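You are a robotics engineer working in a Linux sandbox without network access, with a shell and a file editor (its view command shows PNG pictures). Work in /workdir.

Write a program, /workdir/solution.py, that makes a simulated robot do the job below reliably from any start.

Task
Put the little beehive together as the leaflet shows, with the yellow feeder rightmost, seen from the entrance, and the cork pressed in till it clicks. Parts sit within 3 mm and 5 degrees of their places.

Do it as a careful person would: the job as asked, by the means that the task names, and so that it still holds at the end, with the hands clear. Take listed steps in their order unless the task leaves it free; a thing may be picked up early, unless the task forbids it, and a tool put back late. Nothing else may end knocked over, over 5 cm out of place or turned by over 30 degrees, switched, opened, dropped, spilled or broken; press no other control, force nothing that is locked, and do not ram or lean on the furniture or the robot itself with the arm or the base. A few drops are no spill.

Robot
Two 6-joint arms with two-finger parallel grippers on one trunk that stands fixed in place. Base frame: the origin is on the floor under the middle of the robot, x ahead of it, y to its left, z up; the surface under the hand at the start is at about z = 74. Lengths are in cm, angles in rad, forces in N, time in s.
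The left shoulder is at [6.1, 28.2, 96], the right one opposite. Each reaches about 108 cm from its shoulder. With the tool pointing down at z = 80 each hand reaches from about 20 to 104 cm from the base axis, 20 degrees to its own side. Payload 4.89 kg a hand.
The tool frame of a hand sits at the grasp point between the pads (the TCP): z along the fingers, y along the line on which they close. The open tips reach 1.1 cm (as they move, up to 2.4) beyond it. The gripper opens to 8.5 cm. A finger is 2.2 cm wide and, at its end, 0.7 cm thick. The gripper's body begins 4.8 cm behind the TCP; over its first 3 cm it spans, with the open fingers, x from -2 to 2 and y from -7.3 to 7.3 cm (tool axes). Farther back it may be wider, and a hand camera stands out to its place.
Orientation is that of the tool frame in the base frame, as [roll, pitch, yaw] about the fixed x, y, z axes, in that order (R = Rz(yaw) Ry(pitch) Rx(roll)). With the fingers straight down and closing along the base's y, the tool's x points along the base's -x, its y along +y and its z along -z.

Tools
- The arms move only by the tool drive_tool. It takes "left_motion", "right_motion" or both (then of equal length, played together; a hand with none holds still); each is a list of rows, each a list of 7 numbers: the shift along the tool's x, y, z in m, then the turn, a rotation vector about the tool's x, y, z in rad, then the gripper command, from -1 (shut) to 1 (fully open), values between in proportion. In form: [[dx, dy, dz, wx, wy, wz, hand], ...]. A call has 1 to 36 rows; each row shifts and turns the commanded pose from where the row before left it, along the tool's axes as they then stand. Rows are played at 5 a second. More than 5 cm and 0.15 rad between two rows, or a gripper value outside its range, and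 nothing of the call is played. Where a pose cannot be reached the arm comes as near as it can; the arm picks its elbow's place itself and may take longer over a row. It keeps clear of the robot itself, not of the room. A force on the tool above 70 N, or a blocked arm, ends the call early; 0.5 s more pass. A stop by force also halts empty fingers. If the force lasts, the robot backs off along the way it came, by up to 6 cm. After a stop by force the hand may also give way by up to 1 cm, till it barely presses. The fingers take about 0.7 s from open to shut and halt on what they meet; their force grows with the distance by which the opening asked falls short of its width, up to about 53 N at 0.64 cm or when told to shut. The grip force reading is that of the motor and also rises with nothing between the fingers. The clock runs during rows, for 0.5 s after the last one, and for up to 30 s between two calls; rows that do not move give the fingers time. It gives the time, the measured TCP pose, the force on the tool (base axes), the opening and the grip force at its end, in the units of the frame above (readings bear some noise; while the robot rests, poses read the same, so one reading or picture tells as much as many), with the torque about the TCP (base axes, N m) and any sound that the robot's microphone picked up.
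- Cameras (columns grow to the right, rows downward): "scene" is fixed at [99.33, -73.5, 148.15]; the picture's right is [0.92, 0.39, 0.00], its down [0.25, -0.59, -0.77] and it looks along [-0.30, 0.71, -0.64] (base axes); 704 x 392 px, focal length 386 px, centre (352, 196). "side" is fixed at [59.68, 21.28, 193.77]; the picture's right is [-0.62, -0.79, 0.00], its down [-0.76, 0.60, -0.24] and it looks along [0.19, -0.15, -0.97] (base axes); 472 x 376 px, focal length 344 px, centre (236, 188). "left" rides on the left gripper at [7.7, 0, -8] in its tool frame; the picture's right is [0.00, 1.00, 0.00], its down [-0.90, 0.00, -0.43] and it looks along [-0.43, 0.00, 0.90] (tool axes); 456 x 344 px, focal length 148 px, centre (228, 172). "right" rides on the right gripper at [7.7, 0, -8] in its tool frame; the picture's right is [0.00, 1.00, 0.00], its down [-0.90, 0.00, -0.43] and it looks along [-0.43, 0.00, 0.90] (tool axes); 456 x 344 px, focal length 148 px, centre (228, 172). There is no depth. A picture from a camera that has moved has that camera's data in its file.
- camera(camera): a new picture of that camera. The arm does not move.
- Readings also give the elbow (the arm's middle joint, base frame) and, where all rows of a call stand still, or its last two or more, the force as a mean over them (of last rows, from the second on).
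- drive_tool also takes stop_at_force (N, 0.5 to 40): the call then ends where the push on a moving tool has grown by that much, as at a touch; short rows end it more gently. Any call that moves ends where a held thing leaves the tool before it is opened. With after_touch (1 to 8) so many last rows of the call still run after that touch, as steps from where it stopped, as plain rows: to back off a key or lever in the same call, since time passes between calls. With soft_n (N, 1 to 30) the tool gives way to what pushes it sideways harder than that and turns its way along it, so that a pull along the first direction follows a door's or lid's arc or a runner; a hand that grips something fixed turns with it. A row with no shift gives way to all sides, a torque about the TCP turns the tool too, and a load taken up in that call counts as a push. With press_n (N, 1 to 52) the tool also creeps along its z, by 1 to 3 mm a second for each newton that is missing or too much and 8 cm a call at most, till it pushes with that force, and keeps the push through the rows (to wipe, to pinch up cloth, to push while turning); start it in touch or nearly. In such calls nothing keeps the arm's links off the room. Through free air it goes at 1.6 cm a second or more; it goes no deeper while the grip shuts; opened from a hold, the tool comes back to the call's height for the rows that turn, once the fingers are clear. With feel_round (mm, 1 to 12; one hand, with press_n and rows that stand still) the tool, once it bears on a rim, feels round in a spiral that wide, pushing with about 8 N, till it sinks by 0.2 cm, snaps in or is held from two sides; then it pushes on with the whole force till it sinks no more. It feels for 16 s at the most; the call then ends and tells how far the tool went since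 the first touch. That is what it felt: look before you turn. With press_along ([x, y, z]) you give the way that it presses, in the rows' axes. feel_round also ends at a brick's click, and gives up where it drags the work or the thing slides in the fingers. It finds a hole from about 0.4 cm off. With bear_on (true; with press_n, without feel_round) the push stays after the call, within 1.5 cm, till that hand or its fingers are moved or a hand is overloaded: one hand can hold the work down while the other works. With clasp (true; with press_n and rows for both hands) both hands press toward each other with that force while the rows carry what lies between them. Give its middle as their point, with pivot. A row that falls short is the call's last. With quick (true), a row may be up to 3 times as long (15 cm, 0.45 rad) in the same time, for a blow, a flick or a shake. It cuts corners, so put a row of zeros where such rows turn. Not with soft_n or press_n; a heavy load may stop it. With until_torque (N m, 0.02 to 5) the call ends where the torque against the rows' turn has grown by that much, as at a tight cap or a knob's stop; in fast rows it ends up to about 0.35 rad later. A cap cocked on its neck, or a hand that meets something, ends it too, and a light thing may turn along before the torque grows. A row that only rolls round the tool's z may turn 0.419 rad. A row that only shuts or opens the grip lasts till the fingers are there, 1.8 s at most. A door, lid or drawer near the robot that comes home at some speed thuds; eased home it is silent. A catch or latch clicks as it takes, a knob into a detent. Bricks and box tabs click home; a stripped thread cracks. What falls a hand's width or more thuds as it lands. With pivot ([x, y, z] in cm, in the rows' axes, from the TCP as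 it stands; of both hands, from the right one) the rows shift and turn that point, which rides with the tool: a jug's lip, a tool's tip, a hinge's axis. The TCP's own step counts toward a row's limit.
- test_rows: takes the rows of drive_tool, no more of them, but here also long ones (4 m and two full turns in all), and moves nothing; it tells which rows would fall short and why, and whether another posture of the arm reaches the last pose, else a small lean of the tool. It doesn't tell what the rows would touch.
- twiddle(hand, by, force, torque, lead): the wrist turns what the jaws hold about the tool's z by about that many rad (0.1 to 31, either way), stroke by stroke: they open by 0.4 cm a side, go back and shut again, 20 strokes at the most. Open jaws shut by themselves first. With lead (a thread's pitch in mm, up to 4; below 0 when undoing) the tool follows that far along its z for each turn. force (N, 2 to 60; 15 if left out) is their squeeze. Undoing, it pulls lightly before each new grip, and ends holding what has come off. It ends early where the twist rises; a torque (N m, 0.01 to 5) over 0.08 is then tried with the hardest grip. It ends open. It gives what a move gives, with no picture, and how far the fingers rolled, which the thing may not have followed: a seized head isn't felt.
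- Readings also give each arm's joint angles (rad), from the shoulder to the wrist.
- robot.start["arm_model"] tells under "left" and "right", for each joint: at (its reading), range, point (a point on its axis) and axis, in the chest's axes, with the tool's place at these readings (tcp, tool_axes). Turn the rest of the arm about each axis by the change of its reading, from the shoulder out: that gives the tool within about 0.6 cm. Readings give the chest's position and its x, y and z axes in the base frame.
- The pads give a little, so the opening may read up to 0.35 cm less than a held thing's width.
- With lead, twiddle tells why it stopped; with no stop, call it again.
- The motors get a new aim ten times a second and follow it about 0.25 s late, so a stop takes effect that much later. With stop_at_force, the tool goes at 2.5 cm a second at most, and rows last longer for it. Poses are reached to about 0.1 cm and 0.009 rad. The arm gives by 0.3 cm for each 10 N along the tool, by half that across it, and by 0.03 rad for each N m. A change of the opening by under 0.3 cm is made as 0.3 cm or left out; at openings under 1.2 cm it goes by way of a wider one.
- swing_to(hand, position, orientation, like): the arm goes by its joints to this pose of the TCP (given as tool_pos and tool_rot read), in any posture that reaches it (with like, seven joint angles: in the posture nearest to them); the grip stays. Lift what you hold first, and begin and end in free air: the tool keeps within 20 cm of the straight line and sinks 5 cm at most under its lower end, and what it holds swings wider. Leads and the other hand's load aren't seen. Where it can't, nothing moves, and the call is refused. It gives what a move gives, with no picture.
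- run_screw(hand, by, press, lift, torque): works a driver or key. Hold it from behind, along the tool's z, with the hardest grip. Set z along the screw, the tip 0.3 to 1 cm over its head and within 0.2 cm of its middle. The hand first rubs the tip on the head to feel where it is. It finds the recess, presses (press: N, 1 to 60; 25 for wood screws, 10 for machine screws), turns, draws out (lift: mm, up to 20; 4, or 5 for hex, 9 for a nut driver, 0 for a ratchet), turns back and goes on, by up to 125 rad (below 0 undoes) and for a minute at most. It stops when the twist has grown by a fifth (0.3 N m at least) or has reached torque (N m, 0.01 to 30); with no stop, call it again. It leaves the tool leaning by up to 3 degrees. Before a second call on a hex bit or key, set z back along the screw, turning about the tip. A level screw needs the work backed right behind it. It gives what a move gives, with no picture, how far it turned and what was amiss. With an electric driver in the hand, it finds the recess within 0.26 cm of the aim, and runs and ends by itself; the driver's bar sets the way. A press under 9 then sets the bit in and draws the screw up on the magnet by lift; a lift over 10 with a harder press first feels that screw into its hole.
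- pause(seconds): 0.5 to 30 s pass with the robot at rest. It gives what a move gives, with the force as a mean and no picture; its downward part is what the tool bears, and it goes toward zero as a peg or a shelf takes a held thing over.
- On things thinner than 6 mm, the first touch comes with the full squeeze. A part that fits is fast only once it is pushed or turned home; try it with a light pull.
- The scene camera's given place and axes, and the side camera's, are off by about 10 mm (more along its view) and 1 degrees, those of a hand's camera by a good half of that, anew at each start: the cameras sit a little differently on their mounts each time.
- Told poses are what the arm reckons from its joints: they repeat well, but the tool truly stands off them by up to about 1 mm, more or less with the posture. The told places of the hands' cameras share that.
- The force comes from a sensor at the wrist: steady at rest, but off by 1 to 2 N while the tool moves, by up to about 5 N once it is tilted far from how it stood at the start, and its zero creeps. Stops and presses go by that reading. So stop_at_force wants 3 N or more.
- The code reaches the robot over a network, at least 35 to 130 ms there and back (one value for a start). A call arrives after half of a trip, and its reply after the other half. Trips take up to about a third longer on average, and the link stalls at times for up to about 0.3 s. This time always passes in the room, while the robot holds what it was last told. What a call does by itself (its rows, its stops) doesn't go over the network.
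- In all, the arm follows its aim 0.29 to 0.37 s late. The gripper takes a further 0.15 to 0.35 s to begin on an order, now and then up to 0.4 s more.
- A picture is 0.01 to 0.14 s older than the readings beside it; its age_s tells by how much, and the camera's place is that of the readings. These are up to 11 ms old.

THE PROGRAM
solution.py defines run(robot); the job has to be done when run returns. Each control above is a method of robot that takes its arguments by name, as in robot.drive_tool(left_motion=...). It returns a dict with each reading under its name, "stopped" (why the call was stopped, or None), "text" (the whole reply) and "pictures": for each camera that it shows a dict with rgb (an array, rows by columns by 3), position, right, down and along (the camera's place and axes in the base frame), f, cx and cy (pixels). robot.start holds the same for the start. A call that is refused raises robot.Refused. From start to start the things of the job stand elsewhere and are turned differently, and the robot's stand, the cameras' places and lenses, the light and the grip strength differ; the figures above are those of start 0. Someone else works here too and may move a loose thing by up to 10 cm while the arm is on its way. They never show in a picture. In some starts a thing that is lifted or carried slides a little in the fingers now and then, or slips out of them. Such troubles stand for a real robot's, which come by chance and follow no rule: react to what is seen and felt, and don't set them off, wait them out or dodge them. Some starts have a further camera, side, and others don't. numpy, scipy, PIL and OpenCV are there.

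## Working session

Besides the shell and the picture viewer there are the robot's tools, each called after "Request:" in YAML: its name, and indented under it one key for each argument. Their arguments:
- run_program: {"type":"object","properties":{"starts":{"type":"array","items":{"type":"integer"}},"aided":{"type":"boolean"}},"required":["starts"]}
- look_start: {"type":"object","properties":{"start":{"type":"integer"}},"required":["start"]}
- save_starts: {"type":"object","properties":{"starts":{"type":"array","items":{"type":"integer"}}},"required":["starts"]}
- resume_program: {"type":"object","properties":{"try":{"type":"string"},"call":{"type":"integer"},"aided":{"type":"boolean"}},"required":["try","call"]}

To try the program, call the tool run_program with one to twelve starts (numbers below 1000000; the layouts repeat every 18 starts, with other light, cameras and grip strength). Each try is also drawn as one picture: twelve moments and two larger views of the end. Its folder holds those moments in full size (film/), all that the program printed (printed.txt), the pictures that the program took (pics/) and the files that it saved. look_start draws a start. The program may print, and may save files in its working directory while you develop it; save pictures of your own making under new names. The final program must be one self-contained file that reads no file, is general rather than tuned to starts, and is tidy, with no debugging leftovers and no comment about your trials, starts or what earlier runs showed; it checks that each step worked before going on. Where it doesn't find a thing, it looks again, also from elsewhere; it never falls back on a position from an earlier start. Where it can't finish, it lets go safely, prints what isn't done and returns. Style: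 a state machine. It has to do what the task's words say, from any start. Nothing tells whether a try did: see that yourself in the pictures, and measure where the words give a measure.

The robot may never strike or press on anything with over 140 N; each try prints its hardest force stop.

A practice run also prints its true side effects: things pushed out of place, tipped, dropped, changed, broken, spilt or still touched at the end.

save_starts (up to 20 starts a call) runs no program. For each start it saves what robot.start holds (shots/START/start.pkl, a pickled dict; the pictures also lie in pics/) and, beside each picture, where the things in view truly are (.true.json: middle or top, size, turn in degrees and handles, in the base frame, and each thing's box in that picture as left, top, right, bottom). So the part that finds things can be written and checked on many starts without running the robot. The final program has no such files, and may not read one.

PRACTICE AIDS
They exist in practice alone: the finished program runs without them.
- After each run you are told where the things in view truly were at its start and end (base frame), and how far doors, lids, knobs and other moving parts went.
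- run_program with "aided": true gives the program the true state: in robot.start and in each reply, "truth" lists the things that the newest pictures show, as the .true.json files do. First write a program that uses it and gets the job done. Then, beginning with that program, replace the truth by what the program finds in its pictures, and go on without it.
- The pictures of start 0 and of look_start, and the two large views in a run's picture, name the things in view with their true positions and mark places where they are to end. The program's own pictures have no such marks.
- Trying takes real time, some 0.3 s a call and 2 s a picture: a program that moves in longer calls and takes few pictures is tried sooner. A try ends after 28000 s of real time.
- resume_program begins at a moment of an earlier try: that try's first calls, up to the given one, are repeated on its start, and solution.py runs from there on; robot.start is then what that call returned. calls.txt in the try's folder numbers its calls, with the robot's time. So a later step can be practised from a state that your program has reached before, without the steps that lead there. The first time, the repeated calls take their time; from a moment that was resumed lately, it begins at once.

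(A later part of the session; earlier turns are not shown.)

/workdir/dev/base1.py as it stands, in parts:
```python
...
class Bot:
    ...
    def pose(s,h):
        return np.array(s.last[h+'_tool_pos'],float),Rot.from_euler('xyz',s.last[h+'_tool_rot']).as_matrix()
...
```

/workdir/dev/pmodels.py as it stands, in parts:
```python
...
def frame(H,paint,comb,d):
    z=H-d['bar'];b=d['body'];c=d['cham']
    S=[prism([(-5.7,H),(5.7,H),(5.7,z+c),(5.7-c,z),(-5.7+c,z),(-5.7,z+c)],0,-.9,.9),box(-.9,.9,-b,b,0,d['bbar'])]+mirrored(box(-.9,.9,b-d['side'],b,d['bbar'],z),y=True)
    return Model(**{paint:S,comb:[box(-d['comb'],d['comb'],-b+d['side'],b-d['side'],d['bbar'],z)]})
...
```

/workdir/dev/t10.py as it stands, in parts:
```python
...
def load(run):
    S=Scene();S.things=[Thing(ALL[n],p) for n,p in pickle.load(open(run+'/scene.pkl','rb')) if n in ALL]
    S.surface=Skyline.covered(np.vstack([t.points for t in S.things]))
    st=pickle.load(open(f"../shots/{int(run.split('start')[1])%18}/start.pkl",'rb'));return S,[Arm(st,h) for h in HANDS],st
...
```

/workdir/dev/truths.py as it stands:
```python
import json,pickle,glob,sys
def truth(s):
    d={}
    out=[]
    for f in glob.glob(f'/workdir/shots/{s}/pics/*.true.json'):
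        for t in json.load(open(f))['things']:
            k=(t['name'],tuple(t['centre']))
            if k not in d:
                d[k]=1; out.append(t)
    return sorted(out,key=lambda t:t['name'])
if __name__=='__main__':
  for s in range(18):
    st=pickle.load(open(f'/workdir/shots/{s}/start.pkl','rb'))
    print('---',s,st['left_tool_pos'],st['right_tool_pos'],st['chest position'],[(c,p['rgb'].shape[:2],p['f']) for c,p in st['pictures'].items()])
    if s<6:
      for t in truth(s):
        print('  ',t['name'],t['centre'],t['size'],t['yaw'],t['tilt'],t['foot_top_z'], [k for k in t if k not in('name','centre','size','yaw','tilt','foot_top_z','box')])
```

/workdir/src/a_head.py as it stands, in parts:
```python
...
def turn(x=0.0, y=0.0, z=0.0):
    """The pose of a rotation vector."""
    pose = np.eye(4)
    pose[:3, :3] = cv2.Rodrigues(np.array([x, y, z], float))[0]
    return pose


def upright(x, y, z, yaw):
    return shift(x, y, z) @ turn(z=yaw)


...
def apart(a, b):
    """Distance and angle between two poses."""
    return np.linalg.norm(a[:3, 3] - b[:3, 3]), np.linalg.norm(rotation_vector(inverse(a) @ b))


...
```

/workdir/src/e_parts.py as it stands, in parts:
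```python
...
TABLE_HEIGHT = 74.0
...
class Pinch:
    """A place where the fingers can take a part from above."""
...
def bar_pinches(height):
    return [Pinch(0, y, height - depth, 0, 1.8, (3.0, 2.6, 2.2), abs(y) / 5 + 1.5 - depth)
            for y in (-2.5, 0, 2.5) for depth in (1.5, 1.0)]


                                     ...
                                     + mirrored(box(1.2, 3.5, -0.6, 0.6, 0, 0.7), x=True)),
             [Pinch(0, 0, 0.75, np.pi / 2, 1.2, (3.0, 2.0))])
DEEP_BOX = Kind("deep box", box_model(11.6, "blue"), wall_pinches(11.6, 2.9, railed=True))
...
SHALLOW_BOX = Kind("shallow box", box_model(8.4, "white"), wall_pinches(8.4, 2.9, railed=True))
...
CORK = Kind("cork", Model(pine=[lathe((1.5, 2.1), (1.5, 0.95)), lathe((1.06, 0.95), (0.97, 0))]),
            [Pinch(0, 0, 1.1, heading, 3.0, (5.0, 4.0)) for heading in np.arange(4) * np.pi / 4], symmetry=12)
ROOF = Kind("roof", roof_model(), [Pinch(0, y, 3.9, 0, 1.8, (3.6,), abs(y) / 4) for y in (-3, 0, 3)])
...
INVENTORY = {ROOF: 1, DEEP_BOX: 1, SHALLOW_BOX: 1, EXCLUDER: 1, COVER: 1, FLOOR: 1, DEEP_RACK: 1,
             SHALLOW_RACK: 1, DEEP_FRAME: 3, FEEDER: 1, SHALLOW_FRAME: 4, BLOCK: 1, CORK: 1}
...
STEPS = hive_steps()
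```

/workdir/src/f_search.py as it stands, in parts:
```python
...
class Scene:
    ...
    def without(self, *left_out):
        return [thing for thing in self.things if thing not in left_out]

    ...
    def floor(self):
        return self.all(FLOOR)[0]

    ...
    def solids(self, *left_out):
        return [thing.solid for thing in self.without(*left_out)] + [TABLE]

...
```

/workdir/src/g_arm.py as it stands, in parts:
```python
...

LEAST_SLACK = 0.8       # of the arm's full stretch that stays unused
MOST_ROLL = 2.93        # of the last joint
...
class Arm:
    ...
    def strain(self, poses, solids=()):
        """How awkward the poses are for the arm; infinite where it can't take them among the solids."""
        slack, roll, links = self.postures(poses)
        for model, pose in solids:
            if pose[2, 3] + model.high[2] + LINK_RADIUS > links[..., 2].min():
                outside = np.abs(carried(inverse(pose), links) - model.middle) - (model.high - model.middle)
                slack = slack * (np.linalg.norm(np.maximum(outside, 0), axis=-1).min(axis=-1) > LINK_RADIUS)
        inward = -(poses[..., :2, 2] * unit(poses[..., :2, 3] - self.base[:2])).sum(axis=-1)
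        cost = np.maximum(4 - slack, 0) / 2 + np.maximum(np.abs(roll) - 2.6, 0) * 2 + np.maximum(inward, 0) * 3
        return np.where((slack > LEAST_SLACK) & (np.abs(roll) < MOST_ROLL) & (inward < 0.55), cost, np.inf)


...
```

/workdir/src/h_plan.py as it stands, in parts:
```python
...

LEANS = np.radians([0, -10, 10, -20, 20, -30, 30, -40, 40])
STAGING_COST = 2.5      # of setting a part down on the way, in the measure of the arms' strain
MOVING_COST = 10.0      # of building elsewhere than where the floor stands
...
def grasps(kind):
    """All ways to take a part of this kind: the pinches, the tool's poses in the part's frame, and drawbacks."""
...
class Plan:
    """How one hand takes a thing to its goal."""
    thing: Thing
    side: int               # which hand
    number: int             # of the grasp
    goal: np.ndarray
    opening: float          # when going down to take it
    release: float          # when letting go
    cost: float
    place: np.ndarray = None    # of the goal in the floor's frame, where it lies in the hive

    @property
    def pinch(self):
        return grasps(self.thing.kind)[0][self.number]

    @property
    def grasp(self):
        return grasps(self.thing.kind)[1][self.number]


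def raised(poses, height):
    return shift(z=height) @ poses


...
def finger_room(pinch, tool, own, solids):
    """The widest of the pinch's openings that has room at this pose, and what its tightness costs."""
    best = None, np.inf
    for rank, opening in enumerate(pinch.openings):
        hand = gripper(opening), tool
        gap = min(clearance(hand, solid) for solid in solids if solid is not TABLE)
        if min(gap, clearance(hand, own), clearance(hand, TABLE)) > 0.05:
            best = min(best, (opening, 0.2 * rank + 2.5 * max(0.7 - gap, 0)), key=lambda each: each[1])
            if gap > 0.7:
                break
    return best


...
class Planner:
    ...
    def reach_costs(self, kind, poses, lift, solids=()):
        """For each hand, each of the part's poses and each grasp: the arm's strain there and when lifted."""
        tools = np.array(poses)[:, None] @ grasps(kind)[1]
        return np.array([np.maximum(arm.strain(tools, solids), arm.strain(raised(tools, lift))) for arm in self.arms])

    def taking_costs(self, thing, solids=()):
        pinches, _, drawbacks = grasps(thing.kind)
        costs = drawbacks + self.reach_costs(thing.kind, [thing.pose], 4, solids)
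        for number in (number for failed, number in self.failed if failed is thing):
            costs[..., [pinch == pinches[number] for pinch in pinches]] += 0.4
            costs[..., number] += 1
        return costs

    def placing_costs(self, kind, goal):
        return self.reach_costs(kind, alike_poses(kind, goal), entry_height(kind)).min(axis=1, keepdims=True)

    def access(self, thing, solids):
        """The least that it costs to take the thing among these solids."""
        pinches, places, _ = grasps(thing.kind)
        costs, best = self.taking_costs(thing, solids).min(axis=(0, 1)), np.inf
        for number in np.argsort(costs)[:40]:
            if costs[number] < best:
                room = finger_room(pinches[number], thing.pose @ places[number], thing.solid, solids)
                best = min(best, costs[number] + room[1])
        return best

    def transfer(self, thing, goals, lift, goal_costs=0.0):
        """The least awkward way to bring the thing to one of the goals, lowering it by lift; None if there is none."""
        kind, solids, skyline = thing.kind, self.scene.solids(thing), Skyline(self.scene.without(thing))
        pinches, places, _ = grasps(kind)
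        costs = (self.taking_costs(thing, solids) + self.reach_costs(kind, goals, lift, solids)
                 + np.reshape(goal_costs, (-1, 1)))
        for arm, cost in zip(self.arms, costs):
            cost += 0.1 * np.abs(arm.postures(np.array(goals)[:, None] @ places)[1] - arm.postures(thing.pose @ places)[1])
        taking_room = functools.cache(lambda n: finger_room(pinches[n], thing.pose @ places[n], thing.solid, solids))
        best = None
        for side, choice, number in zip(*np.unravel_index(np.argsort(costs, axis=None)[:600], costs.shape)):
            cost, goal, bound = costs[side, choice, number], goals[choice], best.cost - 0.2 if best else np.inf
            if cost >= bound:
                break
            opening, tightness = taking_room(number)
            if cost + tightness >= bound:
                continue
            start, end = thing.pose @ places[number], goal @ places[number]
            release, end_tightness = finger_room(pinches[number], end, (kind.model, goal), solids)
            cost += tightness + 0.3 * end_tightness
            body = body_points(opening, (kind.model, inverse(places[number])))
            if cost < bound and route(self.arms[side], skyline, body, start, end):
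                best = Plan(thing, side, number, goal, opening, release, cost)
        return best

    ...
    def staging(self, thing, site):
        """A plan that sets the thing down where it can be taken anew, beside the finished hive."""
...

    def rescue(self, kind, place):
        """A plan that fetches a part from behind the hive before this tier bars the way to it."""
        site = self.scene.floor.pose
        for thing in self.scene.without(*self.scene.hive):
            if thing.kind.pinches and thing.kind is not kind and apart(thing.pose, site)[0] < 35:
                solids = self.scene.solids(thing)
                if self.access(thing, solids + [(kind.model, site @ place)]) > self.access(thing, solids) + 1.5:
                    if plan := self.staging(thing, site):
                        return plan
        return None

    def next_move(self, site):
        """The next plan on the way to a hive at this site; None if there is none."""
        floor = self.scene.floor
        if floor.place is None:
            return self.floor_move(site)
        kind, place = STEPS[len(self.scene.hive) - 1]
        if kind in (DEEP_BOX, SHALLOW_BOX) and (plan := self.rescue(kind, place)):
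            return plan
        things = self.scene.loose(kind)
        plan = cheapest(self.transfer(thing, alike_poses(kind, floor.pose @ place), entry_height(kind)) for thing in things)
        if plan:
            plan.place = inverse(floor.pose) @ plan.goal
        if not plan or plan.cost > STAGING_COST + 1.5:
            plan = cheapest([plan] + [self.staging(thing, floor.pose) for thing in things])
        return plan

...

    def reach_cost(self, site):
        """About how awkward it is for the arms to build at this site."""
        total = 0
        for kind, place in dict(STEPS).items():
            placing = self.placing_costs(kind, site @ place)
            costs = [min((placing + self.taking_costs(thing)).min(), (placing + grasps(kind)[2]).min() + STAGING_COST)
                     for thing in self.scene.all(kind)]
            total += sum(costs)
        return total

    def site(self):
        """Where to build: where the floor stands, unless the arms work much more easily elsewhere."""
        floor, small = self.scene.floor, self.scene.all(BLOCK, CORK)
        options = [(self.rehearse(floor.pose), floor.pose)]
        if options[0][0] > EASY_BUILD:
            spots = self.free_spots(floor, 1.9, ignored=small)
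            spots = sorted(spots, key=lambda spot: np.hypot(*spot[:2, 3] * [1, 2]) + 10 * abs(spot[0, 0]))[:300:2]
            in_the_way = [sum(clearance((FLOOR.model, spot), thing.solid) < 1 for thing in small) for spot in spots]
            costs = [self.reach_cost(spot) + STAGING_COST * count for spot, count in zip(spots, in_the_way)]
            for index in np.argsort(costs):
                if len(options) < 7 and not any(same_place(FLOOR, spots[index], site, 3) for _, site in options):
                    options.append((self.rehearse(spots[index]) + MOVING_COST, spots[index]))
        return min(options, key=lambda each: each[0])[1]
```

```bash
cd /workdir && python3 - <<'E'
def sub(f,a,b,n=1):
    s=open(f).read(); assert a in s,(f,a); open(f,'w').write(s.replace(a,b,n))
sub('src/h_plan.py','''        best = None
        for side, choice, number in zip(*np.unravel_index(np.argsort(costs, axis=None)[:600], costs.shape)):
            cost, goal, bound = costs[side, choice, number], goals[choice], best.cost - 0.2 if best else np.inf
            if cost >= bound:
                break
            opening, tightness = taking_room(number)
            if cost + tightness >= bound:
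                continue
''','''        best, tried = None, np.zeros(len(pinches))
        for side, choice, number in zip(*np.unravel_index(np.argsort(costs, axis=None), costs.shape)):
            cost, goal, bound = costs[side, choice, number], goals[choice], best.cost - 0.2 if best else np.inf
            if cost >= bound or tried.sum() > 150:
                break
            opening, tightness = taking_room(number)
            if cost + tightness >= bound or tried[number] > 5:
                continue
            tried[number] += 1
''')
sub('src/h_plan.py','LEANS = np.radians([0, -10, 10, -20, 20, -30, 30, -40, 40])','LEANS = np.radians(np.arange(-50, 51, 10))')
sub('src/e_parts.py','''[Pinch(0, 0, 0.75, np.pi / 2, 1.2, (3.0, 2.0))])''','''[Pinch(x, 0, 0.75 - abs(x) / 7, np.pi / 2, 1.2, (3.0, 2.0), abs(x) / 2) for x in (-2.6, 0, 2.6)])''')
sub('src/e_parts.py','''            for y in (-2.5, 0, 2.5) for depth in (1.5, 1.0)]''','''            for y in (-3.6, -1.8, 0, 1.8, 3.6) for depth in (1.5, 1.0)]''')
sub('src/g_arm.py','LEAST_SLACK = 0.8 ','LEAST_SLACK = 0.4 ')
sub('src/g_arm.py','''        cost = np.maximum(4 - slack, 0) / 2 + np.maximum(np.abs(roll) - 2.6, 0) * 2 + np.maximum(inward, 0) * 3
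''','''        cost = (np.maximum(4 - slack, 0) / 2 + np.maximum(1.2 - slack, 0) * 2
                + np.maximum(np.abs(roll) - 2.6, 0) * 2 + np.maximum(inward, 0) * 3)
''')
sub('src/h_plan.py','self.reach_costs(thing.kind, [thing.pose], 4, solids)','self.reach_costs(thing.kind, [thing.pose], 2, solids)')
E
cd dev && export OMP_NUM_THREADS=1 OPENBLAS_NUM_THREADS=1 && python3 - <<'E'
from truths import truth
for s in range(18): print(s,[(t['name'][-5:],t['centre'][:2],t['yaw']) for t in truth(s) if t['centre'][0]>95 and t['name'] in('entrance block','cork bung','shallow frame')])
E
(python3 t10.py 0 2 > g0.txt & python3 t10.py 1 2 > g1.txt; wait; cat g0.txt g1.txt)
```

```text
0 [('block', [99.5, 5.3], 68.0), ('frame', [95.6, -13.3], 45.0)]
1 [('frame', [101.3, -9.7], 168.0)]
2 []
3 [('frame', [98.1, -15.9], -157.0)]
4 []
5 [('block', [104.1, -3.5], -30.0)]
6 [('frame', [97.3, -21.5], 140.0)]
7 []
8 []
9 [('frame', [99.2, -13.9], -86.0)]
10 [(' bung', [102.0, -4.4], 71.0)]
11 [('frame', [96.7, 2.8], 9.0)]
12 [(' bung', [96.3, 8.0], -69.0)]
13 []
14 [('frame', [95.9, -43.1], 108.0)]
15 [('frame', [99.0, -20.8], 121.0)]
16 [('frame', [96.1, -23.4], -178.0)]
17 [('block', [97.9, 6.5], 64.0)]
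19 [86. -1.] -93 [41, 25, 759, 30, 26, 31, 29] 77s -> [76.  2.] 105 [floor l0:0.3 [76.  2.]] l0:0.1 l0:0.1 l10:1.3 l0:0.8 l0:0.6 l0:1.1 l0:0.1 r10:0.2 r10:1.3 r10:0.8 r10:1.2 r40:6.4 l0:0.2 l20:0.8 r10:0.3
21 [85. -0.] -90 [59, 57, 65, 1606, 58, 58, 52] 40s l0:0.3 [shallow frame l50:10.8 [68.  0.]] l0:0.2 l10:1.3 l10:1.3 l20:1.2 l20:1.8 l0:0.3 r20:0.7 l20:1.8 l20:1.3 r20:1.2 r20:3.0 l30:2.2 r20:0.8 r20:1.2
23 [ 88. -10.] -95 [1500, 1505, 1504, 1504, 1505, 1501, 1504] 9s NONE
25 [84.  6.] -90 [34, 37, 25, 27, 49, 28, 44] 46s r0:0.0 l0:0.1 l10:1.3 l10:1.0 l10:0.8 l10:1.5 l0:0.3 r10:0.8 r30:3.1 r30:1.9 r20:1.7 r30:4.7 l30:2.6 l10:0.6 l10:1.9
28 [81.  0.] -92 [81, 52, 705, 52, 48, 48, 58] 55s -> [78.  0.] 90 [floor l0:0.5 [78.  0.]] l10:0.2 [cork l50:10.0 [100.  -2.]] l0:0.0 l10:1.5 l10:1.5 l0:0.7 l0:1.2 l0:0.2 r10:0.2 r10:1.3 r10:0.7 r10:0.8 r20:1.8 l0:0.1 r40:2.7 r10:0.3
32 [85. -0.] -90 [318, 1755, 24, 27, 27, 26, 1650] 33s -> [78.  0.] -90 [cork r0:2.7 [ 88. -14.]] [floor l0:0.2 [78.  0.]] r0:0.0 l0:0.1 l0:1.2 l0:0.8 l10:1.1 l10:1.3 l0:0.2 r20:0.6 r20:1.8 r10:0.8 r10:0.8 r0:1.6 l30:3.4 r10:0.4 r10:0.3
20 [79.  6.] 84 [19] 3s l0:0.0 l20:0.6 l10:1.3 l0:0.8 l0:0.8 l0:1.1 l0:0.2 r0:0.1 r10:1.3 r20:1.5 r20:1.4 r30:2.6 l20:1.9 l10:0.4 r20:0.8
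22 [99. -1.] -24 [1460, 29, 30, 1614, 27, 26, 35] 31s -> [78.  0.] 90 [entrance block r0:2.7 [64.  2.]] [cork l0:2.7 [90. 34.]] [floor r10:2.2 [78.  0.]] l10:0.2 l20:0.6 l10:1.4 l10:1.0 l0:0.8 l0:1.2 l0:0.2 r0:0.2 r10:1.3 r10:0.8 r10:1.0 r20:1.9 l10:0.3 l10:0.4 r10:0.3
24 [83.  2.] 13 [51, 27, 1413, 14, 18, 21, 18] 66s -> [78.  0.] 75 [floor l0:0.1 [78.  0.]] r0:0.1 l0:0.3 l10:1.3 l10:0.9 l0:0.6 l0:1.1 l0:0.3 r0:0.1 r0:1.2 r10:0.8 r10:1.2 r20:1.9 l0:0.3 r20:0.8 r10:0.6
27 [83. -0.] -93 [28] 3s l0:0.0 l10:0.3 l10:1.4 l10:0.9 l10:1.0 l20:1.7 l0:0.2 r10:0.2 r20:2.4 r20:1.4 r20:1.4 r10:2.6 [inner cover l20:4.3 [100.  26.]] l10:0.3 r20:0.8 r20:0.8
29 [85. 10.] -90 [40, 1390, 36, 37, 35, 38, 50] 76s l0:0.0 [shallow frame l40:7.5 [ 98. -12.]] l0:0.2 l10:1.5 l10:0.8 l10:1.0 l10:1.3 l0:0.3 r20:0.7 l10:1.3 l10:0.8 r30:2.1 r30:2.7 l10:0.5 l10:0.4 r30:2.3
33 [87. -2.] -169 [1427, 23, 20, 22, 22, 21, 771] 125s -> [80.  0.] -90 [entrance block l0:2.6 [92. 36.]] [floor r0:0.1 [80.  0.]] l0:0.0 l30:1.7 l0:1.1 l10:0.9 l10:0.7 l10:1.5 l0:0.1 r10:0.2 r20:1.8 r10:1.1 r10:0.8 r10:1.3 l0:0.7 l10:0.4 r20:0.8
```

```bash
cd /workdir && python3 - <<'E'
def sub(f,a,b,n=1):
    s=open(f).read(); assert a in s,(f,a); open(f,'w').write(s.replace(a,b,n))
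f='src/h_plan.py'
sub(f,'''STAGING_COST''','''CANTS = np.radians([0, -11, 11, -22, 22])
STAGING_COST''')
sub(f,'''    number: int             # of the grasp
''','''    number: int             # of the grasp
    taking: np.ndarray      # the tool's pose in the thing's frame as the fingers shut
''')
s=open(f).read()
a=s.index('    def taking_costs');b=s.index('    def placing_costs')
s=s[:a]+'''    def takings(self, thing, solids=()):
        """For each hand and grasp: the cost, and the tool's pose in the thing's frame.

        A narrow part that stands on the table may be taken with the fingers canted; it tips as they shut.
        """
        pinches, places, drawbacks = grasps(thing.kind)
        narrow = min(thing.kind.model.high[:2]) < 1 and thing.pose[2, 3] < TABLE_HEIGHT + 0.5
        cants = CANTS if narrow else CANTS[:1]
        middles = np.array([upright(pinch.x, pinch.y, pinch.bottom + 0.7, pinch.heading) for pinch in pinches])
        ways = np.array([middles @ turn(y=cant) @ np.linalg.inv(middles) @ places for cant in cants])
        costs = np.array([np.maximum(arm.strain(thing.pose @ ways, solids), arm.strain(raised(thing.pose @ ways, 2)))
                          for arm in self.arms]) + 5 * np.abs(cants)[:, None] + drawbacks
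        for number in (number for failed, number in self.failed if failed is thing):
            costs[..., [pinch == pinches[number] for pinch in pinches]] += 0.4
            costs[..., number] += 1
        return costs.min(axis=1, keepdims=True), ways[costs.argmin(axis=1), np.arange(len(places))]

'''+s[b:]
a=s.index('    def access');b=s.index('    def transfer')
s=s[:a]+'''    def access(self, thing, solids):
        """The least that it costs to take the thing among these solids."""
        costs, ways = self.takings(thing, solids)
        best = np.inf
        for side, _, number in zip(*np.unravel_index(np.argsort(costs, axis=None)[:80], costs.shape)):
            if costs[side, 0, number] < best:
                room = finger_room(grasps(thing.kind)[0][number], thing.pose @ ways[side, number], thing.solid, solids)
                best = min(best, costs[side, 0, number] + room[1])
        return best

'''+s[b:]
a=s.index('    def rescue');b=s.index('    def next_move')
s=s[:a]+'''    def rescue(self, step):
        """A plan that fetches a part from behind the hive before this step's tier bars the way to it."""
        site, kinds = self.scene.floor.pose, [kind for kind, _ in STEPS]
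        built = [(kind.model, site @ place) for kind, place in STEPS]
        for thing in self.scene.without(*self.scene.hive):
            if thing.kind in kinds[step + 1:] and apart(thing.pose, site)[0] < 35:
                turn_of = len(kinds) - 1 - kinds[::-1].index(thing.kind)
                now = self.access(thing, self.scene.solids(thing))
                soon = self.access(thing, self.scene.solids(thing) + [built[step]])
                later = self.access(thing, self.scene.solids(thing, *self.scene.all(*kinds[:turn_of])) + built[:turn_of])
                if soon > now + 1 and later > now + STAGING_COST and (plan := self.staging(thing, site)):
                    return plan
        return None

'''+s[b:]
open(f,'w').write(s)
sub(f,'''        costs = (self.taking_costs(thing, solids) + self.reach_costs(kind, goals, lift, solids)
                 + np.reshape(goal_costs, (-1, 1)))
''','''        costs, ways = self.takings(thing, solids)
        costs = costs + self.reach_costs(kind, goals, lift, solids) + np.reshape(goal_costs, (-1, 1))
''')
sub(f,'''        taking_room = functools.cache(lambda n: finger_room(pinches[n], thing.pose @ places[n], thing.solid, solids))
''','''        room = functools.cache(lambda side, n: finger_room(pinches[n], thing.pose @ ways[side, n], thing.solid, solids))
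''')
sub(f,'taking_room(number)','room(side, number)')
sub(f,'start, end = thing.pose @ places[number], goal','start, end = thing.pose @ ways[side, number], goal')
sub(f,'Plan(thing, side, number, goal,','Plan(thing, side, number, ways[side, number], goal,')
sub(f,'''        kind, place = STEPS[len(self.scene.hive) - 1]
        if kind in (DEEP_BOX, SHALLOW_BOX) and (plan := self.rescue(kind, place)):
''','''        step = len(self.scene.hive) - 1
        kind, place = STEPS[step]
        if kind in (DEEP_BOX, SHALLOW_BOX) and (plan := self.rescue(step)):
''')
sub(f,'''    def reach_cost(self, site):
        """About how awkward it is for the arms to build at this site."""
        total = 0
        for kind, place in dict(STEPS).items():
            placing = self.placing_costs(kind, site @ place)
            costs = [min((placing + self.taking_costs(thing)).min(), (placing + grasps(kind)[2]).min() + STAGING_COST)
                     for thing in self.scene.all(kind)]
            total += sum(costs)
        return total
''','''    def site_strain(self, site):
        """About how awkward it is for the arms to put the parts together at this site."""
        return sum((self.placing_costs(kind, site @ place) + grasps(kind)[2]).min(axis=(1, 2)).clip(0, 4).mean()
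                   * INVENTORY[kind] for kind, place in dict(STEPS).items())
''')
sub(f,'self.reach_cost(spot)','self.site_strain(spot)')
sub(f,'len(options) < 7','len(options) < 6')
sub('src/e_parts.py','for heading in np.arange(4) * np.pi / 4], symmetry=12)','for heading in np.arange(8) * np.pi / 8], symmetry=16)')
sub('src/e_parts.py','1.8, (3.0, 2.6, 2.2)','1.8, (3.4, 2.8, 2.2)')
E
cd dev && export OMP_NUM_THREADS=1 OPENBLAS_NUM_THREADS=1 && sed -i "s/:{p.cost:.1f}\"/{'c%.0f'%np.degrees(apart(p.grasp,p.taking)[1]) if apart(p.grasp,p.taking)[1]>.01 else ''}:{p.cost:.1f}\"/" t10.py && (python3 t10.py 0 2 > g0.txt & python3 t10.py 1 2 > g1.txt; wait; cat g0.txt g1.txt)
```

```text
19 [86. -1.] -93 [32, 17, 23, 23, 22, 18] 28s -> [76.  0.] 105 [floor l0:0.3 [76.  0.]] l0:0.1 l0:0.1 l10:1.3 l0:0.9 l0:0.6 l0:1.1 l0:0.2 r10:0.2 r10:1.3 r10:0.8 r10:1.2 r20c22:3.7 l0:0.2 l10:0.4 r10:0.3
21 [85. -0.] -90 [31, 30, 21, 23, 22, 23] 24s l0:0.3 l0:0.2 l10:1.5 l10:1.4 l20:1.2 l20:1.8 l0:0.3 r20:0.7 l20:1.8 r20:1.6 r20:2.9 r20c22:3.8 l30:2.2 r20:0.8 r20:1.2
23 [ 88. -10.] -95 [58, 32, 30, 33, 34, 30] 23s -> [72. -8.] 0 [cork r0:2.5 [ 94. -42.]] [floor r0:0.2 [72. -8.]] r30c22:6.1 l10:0.2 l0:1.3 l0:0.9 l10:1.0 l20:1.7 r10:0.2 r0:0.0 r0:1.2 r0:0.6 r0:0.6 r0:1.3 l10:0.5 r0:0.2 r0:0.0
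25 [84.  6.] -90 [34, 38, 26, 29, 49, 27] 59s r0:0.0 l0:0.1 l10:1.4 l10:1.0 l10:1.1 l10:1.5 l0:0.3 r10:0.8 r30:3.1 r30:1.9 r20:1.7 r30:4.7 l30:2.6 l10:0.6 l10:1.9
28 [81.  0.] -92 [20] 3s l0:0.0 l0:0.0 l0:1.6 l10:1.6 l10:0.9 l10:1.3 l0:0.2 r10:0.2 r20:1.7 r20:1.2 r10:0.8 r10:1.3 l0:0.3 r40:3.1 r20:0.8
32 [85. -0.] -90 [319, 1755, 24, 26, 26, 27] 34s -> [78.  0.] -90 [cork r0:2.7 [ 88. -14.]] [floor l0:0.2 [78.  0.]] r0:0.0 l0:0.1 l0:1.4 l0:0.9 l10:1.2 l10:1.3 l0:0.2 r20:0.6 r20:1.8 r10:0.8 r10:0.8 r0:1.6 l30:3.4 r10:0.4 r10:0.3
20 [79.  6.] 84 [21] 4s l0:0.0 l20:0.6 l10:1.5 l0:0.8 l0:1.0 l0:1.1 l0:0.2 r0:0.1 r10:1.3 r20:1.6 r20:1.7 r30:2.6 l20:1.9 l10:0.4 r20:0.8
22 [99. -1.] -24 [1462, 30, 30, 1613, 28, 26] 36s -> [78.  0.] 90 [entrance block r0:2.7 [64.  2.]] [cork l0:2.7 [90. 34.]] [floor r10:2.2 [78.  0.]] l10:0.2 l20:0.6 l10:1.6 l10:1.1 l0:1.0 l0:1.2 l0:0.2 r0:0.2 r10:1.3 r10:0.8 r10:1.1 r20:1.9 l10:0.3 l10:0.4 r10:0.3
24 [83.  2.] 13 [52, 15, 19, 22, 19, 24] 24s -> [78.  0.] 75 [floor l0:0.1 [78.  0.]] r0:0.1 l0:0.3 l10:1.5 l10:1.0 l0:0.9 l0:1.1 l0:0.3 r0:0.1 r0:1.2 r10:0.8 r10:1.2 r20:1.9 l0:0.3 l20:0.8 r10:0.6
27 [83. -0.] -93 [29] 4s l0:0.0 l10:0.3 l10:1.5 l10:1.0 l10:1.4 l20:1.7 l0:0.2 r10:0.2 r20:2.5 r20:1.3 r20:1.4 r10:2.6 [inner cover l20:4.3 [100.  26.]] l10:0.3 r20:0.8 r20:0.8
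29 [85. 10.] -90 [26] 5s l0:0.0 l0:0.2 l10:1.5 l10:0.8 l10:1.2 l10:1.3 l0:0.3 r20:0.7 l10:1.3 l10:0.8 r30:2.1 r20c22:4.7 l10:0.5 l10:0.4 r30:2.3
33 [87. -2.] -169 [1427, 24, 23, 22, 21, 23] 79s -> [80.  0.] -90 [entrance block l0:2.6 [92. 36.]] [floor r0:0.1 [80.  0.]] l0:0.0 l30:1.7 l0:1.3 l10:1.0 l10:1.1 l10:1.5 l0:0.1 r10:0.2 r20:1.8 r10:1.1 r10:0.8 r10:1.3 l0:0.7 l10:0.4 r20:0.8
```

```bash
cd /workdir && cat src/h_plan.py && python3 - <<'E'
import pickle
L=pickle.load(open('runs/007_start1/log.pkl','rb'))
for l in L:
    if l['name']=='drive_tool' and l['state']['stopped']:
        print(l['state']['text']);print(list(l['state']));break
E
```

```text
# ------------------------------------------------------------------------------------- planning

LEANS = np.radians(np.arange(-50, 51, 10))
CANTS = np.radians([0, -11, 11, -22, 22])
STAGING_COST = 2.5      # of setting a part down on the way, in the measure of the arms' strain
MOVING_COST = 10.0      # of building elsewhere than where the floor stands
EASY_BUILD = 30.0       # the cost of a whole hive up to which no better site is sought


@functools.cache
def grasps(kind):
    """All ways to take a part of this kind: the pinches, the tool's poses in the part's frame, and drawbacks."""
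    ways = list(itertools.product(kind.pinches, (-np.pi / 2, np.pi / 2), LEANS))
    poses = [tool_down(pinch.x, pinch.y, pinch.bottom + 1.1 * abs(np.sin(lean)), pinch.heading + side, lean)
             @ shift(z=-tip_length(pinch.width)) for pinch, side, lean in ways]
    return ([pinch for pinch, _, _ in ways], np.array(poses),
            np.array([pinch.drawback + (lean / 0.45) ** 2 for pinch, _, lean in ways]))


@dataclasses.dataclass
class Plan:
    """How one hand takes a thing to its goal."""
    thing: Thing
    side: int               # which hand
    number: int             # of the grasp
    taking: np.ndarray      # the tool's pose in the thing's frame as the fingers shut
    goal: np.ndarray
    opening: float          # when going down to take it
    release: float          # when letting go
    cost: float
    place: np.ndarray = None    # of the goal in the floor's frame, where it lies in the hive

    @property
    def pinch(self):
        return grasps(self.thing.kind)[0][self.number]

    @property
    def grasp(self):
        return grasps(self.thing.kind)[1][self.number]


def raised(poses, height):
    return shift(z=height) @ poses


def alike_poses(kind, pose):
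    return [pose @ turn(z=angle) for angle in np.arange(kind.symmetry) * 2 * np.pi / kind.symmetry]


def entry_height(kind):
    """From how far above its place in the hive the part is lowered."""
    return kind.model.high[2] + LUG_DEPTH + 1.2 if kind in RACK_OF else {BLOCK: 3.5, CORK: 3.5}.get(kind, 2.2)


def finger_room(pinch, tool, own, solids):
    """The widest of the pinch's openings that has room at this pose, and what its tightness costs."""
    best = None, np.inf
    for rank, opening in enumerate(pinch.openings):
        hand = gripper(opening), tool
        gap = min(clearance(hand, solid) for solid in solids if solid is not TABLE)
        if min(gap, clearance(hand, own), clearance(hand, TABLE)) > 0.05:
            best = min(best, (opening, 0.2 * rank + 2.5 * max(0.7 - gap, 0)), key=lambda each: each[1])
            if gap > 0.7:
                break
    return best


def cheapest(plans):
    return min(filter(None, plans), key=lambda plan: plan.cost, default=None)


class Planner:
    """Chooses hands, grasps and places."""

    def __init__(self, arms, scene):
        self.arms, self.scene = arms, scene
        self.failed = []        # (thing, number of the grasp) of attempts that went wrong

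    def reach_costs(self, kind, poses, lift, solids=()):
        """For each hand, each of the part's poses and each grasp: the arm's strain there and when lifted."""
        tools = np.array(poses)[:, None] @ grasps(kind)[1]
        return np.array([np.maximum(arm.strain(tools, solids), arm.strain(raised(tools, lift))) for arm in self.arms])

    def takings(self, thing, solids=()):
        """For each hand and grasp: the cost, and the tool's pose in the thing's frame.

        A narrow part that stands on the table may be taken with the fingers canted; it tips as they shut.
        """
        pinches, places, drawbacks = grasps(thing.kind)
        narrow = min(thing.kind.model.high[:2]) < 1 and thing.pose[2, 3] < TABLE_HEIGHT + 0.5
        cants = CANTS if narrow else CANTS[:1]
        middles = np.array([upright(pinch.x, pinch.y, pinch.bottom + 0.7, pinch.heading) for pinch in pinches])
        ways = np.array([middles @ turn(y=cant) @ np.linalg.inv(middles) @ places for cant in cants])
        costs = np.array([np.maximum(arm.strain(thing.pose @ ways, solids), arm.strain(raised(thing.pose @ ways, 2)))
                          for arm in self.arms]) + 5 * np.abs(cants)[:, None] + drawbacks
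        for number in (number for failed, number in self.failed if failed is thing):
            costs[..., [pinch == pinches[number] for pinch in pinches]] += 0.4
            costs[..., number] += 1
        return costs.min(axis=1, keepdims=True), ways[costs.argmin(axis=1), np.arange(len(places))]

    def placing_costs(self, kind, goal):
        return self.reach_costs(kind, alike_poses(kind, goal), entry_height(kind)).min(axis=1, keepdims=True)

    def access(self, thing, solids):
        """The least that it costs to take the thing among these solids."""
        costs, ways = self.takings(thing, solids)
        best = np.inf
        for side, _, number in zip(*np.unravel_index(np.argsort(costs, axis=None)[:80], costs.shape)):
            if costs[side, 0, number] < best:
                room = finger_room(grasps(thing.kind)[0][number], thing.pose @ ways[side, number], thing.solid, solids)
                best = min(best, costs[side, 0, number] + room[1])
        return best

    def transfer(self, thing, goals, lift, goal_costs=0.0):
        """The least awkward way to bring the thing to one of the goals, lowering it by lift; None if there is none."""
        kind, solids, skyline = thing.kind, self.scene.solids(thing), Skyline(self.scene.without(thing))
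        pinches, places, _ = grasps(kind)
        costs, ways = self.takings(thing, solids)
        costs = costs + self.reach_costs(kind, goals, lift, solids) + np.reshape(goal_costs, (-1, 1))
        for arm, cost in zip(self.arms, costs):
            cost += 0.1 * np.abs(arm.postures(np.array(goals)[:, None] @ places)[1] - arm.postures(thing.pose @ places)[1])
        room = functools.cache(lambda side, n: finger_room(pinches[n], thing.pose @ ways[side, n], thing.solid, solids))
        best, tried = None, np.zeros(len(pinches))
        for side, choice, number in zip(*np.unravel_index(np.argsort(costs, axis=None), costs.shape)):
            cost, goal, bound = costs[side, choice, number], goals[choice], best.cost - 0.2 if best else np.inf
            if cost >= bound or tried.sum() > 150:
                break
            opening, tightness = room(side, number)
            if cost + tightness >= bound or tried[number] > 5:
                continue
            tried[number] += 1
            start, end = thing.pose @ ways[side, number], goal @ places[number]
            release, end_tightness = finger_room(pinches[number], end, (kind.model, goal), solids)
            cost += tightness + 0.3 * end_tightness
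            body = body_points(opening, (kind.model, inverse(places[number])))
            if cost < bound and route(self.arms[side], skyline, body, start, end):
                best = Plan(thing, side, number, ways[side, number], goal, opening, release, cost)
        return best

    def free_spots(self, thing, margin, added=(), ignored=()):
        """Poses on the table at which the thing would stand clear of the others by the margin."""
        free = Skyline([*self.scene.without(thing, *ignored), *added]).tops <= TABLE_HEIGHT
        room = cv2.distanceTransform(np.uint8(free), cv2.DIST_L2, 5) * self.scene.surface
        middles = np.argwhere(room[::2, ::2] > margin) * 2 + Skyline.CORNER
        model, spots = thing.kind.model, []
        footprint = np.array(list(itertools.product(*np.linspace(model.low[:2], model.high[:2], 9).T)))
        for yaw in np.arange(0, 2 * np.pi - 0.01, 2 * np.pi if thing.kind is CORK else np.pi / 12):
            fits = room[Skyline.cells(middles[:, None] + footprint @ turn(z=yaw)[:2, :2].T)].min(axis=1) > margin
            spots += [upright(x, y, TABLE_HEIGHT, yaw) for x, y in middles[fits]]
        return spots

    def staging(self, thing, site):
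        """A plan that sets the thing down where it can be taken anew, beside the finished hive."""
        kind, hive = thing.kind, [(FLOOR.model, site)] + [(each.model, site @ place) for each, place in STEPS]
        onward = grasps(kind)[2] + self.placing_costs(kind, site @ dict(STEPS)[kind])
        for margin in (4.5, 2.5, 1.5):
            spots = self.free_spots(thing, margin, [Thing(FLOOR, site)])
            spots = [spots[index] for index in np.random.default_rng(0).permutation(len(spots))[:150]]
            if spots:
                costs = (onward + self.reach_costs(kind, spots, 4, hive)).min(axis=(0, 2))
                plan = self.transfer(thing, spots, 3, costs + STAGING_COST)
                if plan:
                    return plan
        return None

    def floor_move(self, site):
        """The next move that brings the floor to the site: small parts that are in the way go first."""
        for thing in self.scene.all(BLOCK, CORK):
            if clearance((FLOOR.model, site), thing.solid) < 1:
                return self.staging(thing, site)
        return self.transfer(self.scene.floor, [site], 3)

    def rescue(self, step):
        """A plan that fetches a part from behind the hive before this step's tier bars the way to it."""
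        site, kinds = self.scene.floor.pose, [kind for kind, _ in STEPS]
        built = [(kind.model, site @ place) for kind, place in STEPS]
        for thing in self.scene.without(*self.scene.hive):
            if thing.kind in kinds[step + 1:] and apart(thing.pose, site)[0] < 35:
                turn_of = len(kinds) - 1 - kinds[::-1].index(thing.kind)
                now = self.access(thing, self.scene.solids(thing))
                soon = self.access(thing, self.scene.solids(thing) + [built[step]])
                later = self.access(thing, self.scene.solids(thing, *self.scene.all(*kinds[:turn_of])) + built[:turn_of])
                if soon > now + 1 and later > now + STAGING_COST and (plan := self.staging(thing, site)):
                    return plan
        return None

    def next_move(self, site):
        """The next plan on the way to a hive at this site; None if there is none."""
        floor = self.scene.floor
        if floor.place is None:
            return self.floor_move(site)
        step = len(self.scene.hive) - 1
        kind, place = STEPS[step]
        if kind in (DEEP_BOX, SHALLOW_BOX) and (plan := self.rescue(step)):
            return plan
        things = self.scene.loose(kind)
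        plan = cheapest(self.transfer(thing, alike_poses(kind, floor.pose @ place), entry_height(kind)) for thing in things)
        if plan:
            plan.place = inverse(floor.pose) @ plan.goal
        if not plan or plan.cost > STAGING_COST + 1.5:
            plan = cheapest([plan] + [self.staging(thing, floor.pose) for thing in things])
        return plan

    def rehearse(self, site):
        """What it would cost to build the whole hive at this site; steps that can't be done count dearly."""
        scene, total = self.scene.copy(), 0.0
        planner = Planner(self.arms, scene)
        for _ in range(len(STEPS) + 8):
            if scene.floor.place is None and same_place(FLOOR, scene.floor.pose, site, 1.5):
                scene.floor.place = np.eye(4)
            plan = planner.next_move(site) if len(scene.hive) <= len(STEPS) else None
            if plan is None:
                break
            plan.thing.pose, plan.thing.place, total = plan.goal, plan.place, total + plan.cost + plan.cost ** 2 / 5
        return total + 100 * (len(STEPS) + 1 - len(scene.hive))

    def site_strain(self, site):
        """About how awkward it is for the arms to put the parts together at this site."""
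        return sum((self.placing_costs(kind, site @ place) + grasps(kind)[2]).min(axis=(1, 2)).clip(0, 4).mean()
                   * INVENTORY[kind] for kind, place in dict(STEPS).items())

    def site(self):
        """Where to build: where the floor stands, unless the arms work much more easily elsewhere."""
        floor, small = self.scene.floor, self.scene.all(BLOCK, CORK)
        options = [(self.rehearse(floor.pose), floor.pose)]
        if options[0][0] > EASY_BUILD:
            spots = self.free_spots(floor, 1.9, ignored=small)
            spots = sorted(spots, key=lambda spot: np.hypot(*spot[:2, 3] * [1, 2]) + 10 * abs(spot[0, 0]))[:300:2]
            in_the_way = [sum(clearance((FLOOR.model, spot), thing.solid) < 1 for thing in small) for spot in spots]
            costs = [self.site_strain(spot) + STAGING_COST * count for spot, count in zip(spots, in_the_way)]
            for index in np.argsort(costs):
                if len(options) < 6 and not any(same_place(FLOOR, spots[index], site, 3) for _, site in options):
                    options.append((self.rehearse(spots[index]) + MOVING_COST, spots[index]))
        return min(options, key=lambda each: each[0])[1]
time_s: 38.0
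left_tool_pos: [70.02, 13.97, 114.01]
left_tool_rot: [-3.133, 1.312, 1.754]
left_wrist_force: [0.2, 2.0, -0.5]
left_torque: [-0.14, 0.02, -0.01]
left_width: 8.53
left_grasp_force: 0.1
left_joint angles: [-0.141, 0.325, 0.0, 1.703, 2.149, 0.26, -1.443]
left_elbow: [19.49, 43.19, 136.29]
right_tool_pos: [77.09, -40.18, 83.25]
right_tool_rot: [3.14, -0.002, -1.787]
right_wrist_force: [-0.2, -0.4, -0.1]
right_torque: [0.08, -0.04, 0.01]
right_width: 1.81
right_grasp_force: 60.6
right_joint angles: [-0.164, 0.689, 0.0, 1.457, 2.145, 1.573, -1.517]
right_elbow: [32.81, -45.7, 128.79]
right joints allow a turn about the tool's z of: [4.538, -1.396]
chest position: [0.02, -0.0, 95.99]
chest axes: [[1.0, 0.0, 0.0], [0.0, 1.0, 0.0], [0.0, 0.0, 1.0]]
stopped in row 5 (right hand): the force on the tool changed by as much as was asked; the commanded pose now lies on the row's line, as far along as the tool got
['stopped', 'text', 'time_s', 'left_tool_pos', 'left_tool_rot', 'left_wrist_force', 'left_torque', 'left_width', 'left_grasp_force', 'left_joint angles', 'left_elbow', 'right_tool_pos', 'right_tool_rot', 'right_wrist_force', 'right_torque', 'right_width', 'right_grasp_force', 'right_joint angles', 'right_elbow', "right joints allow a turn about the tool's z of", 'chest position', 'chest axes', 'stopped in row 5 (right hand)', 'truth']
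```

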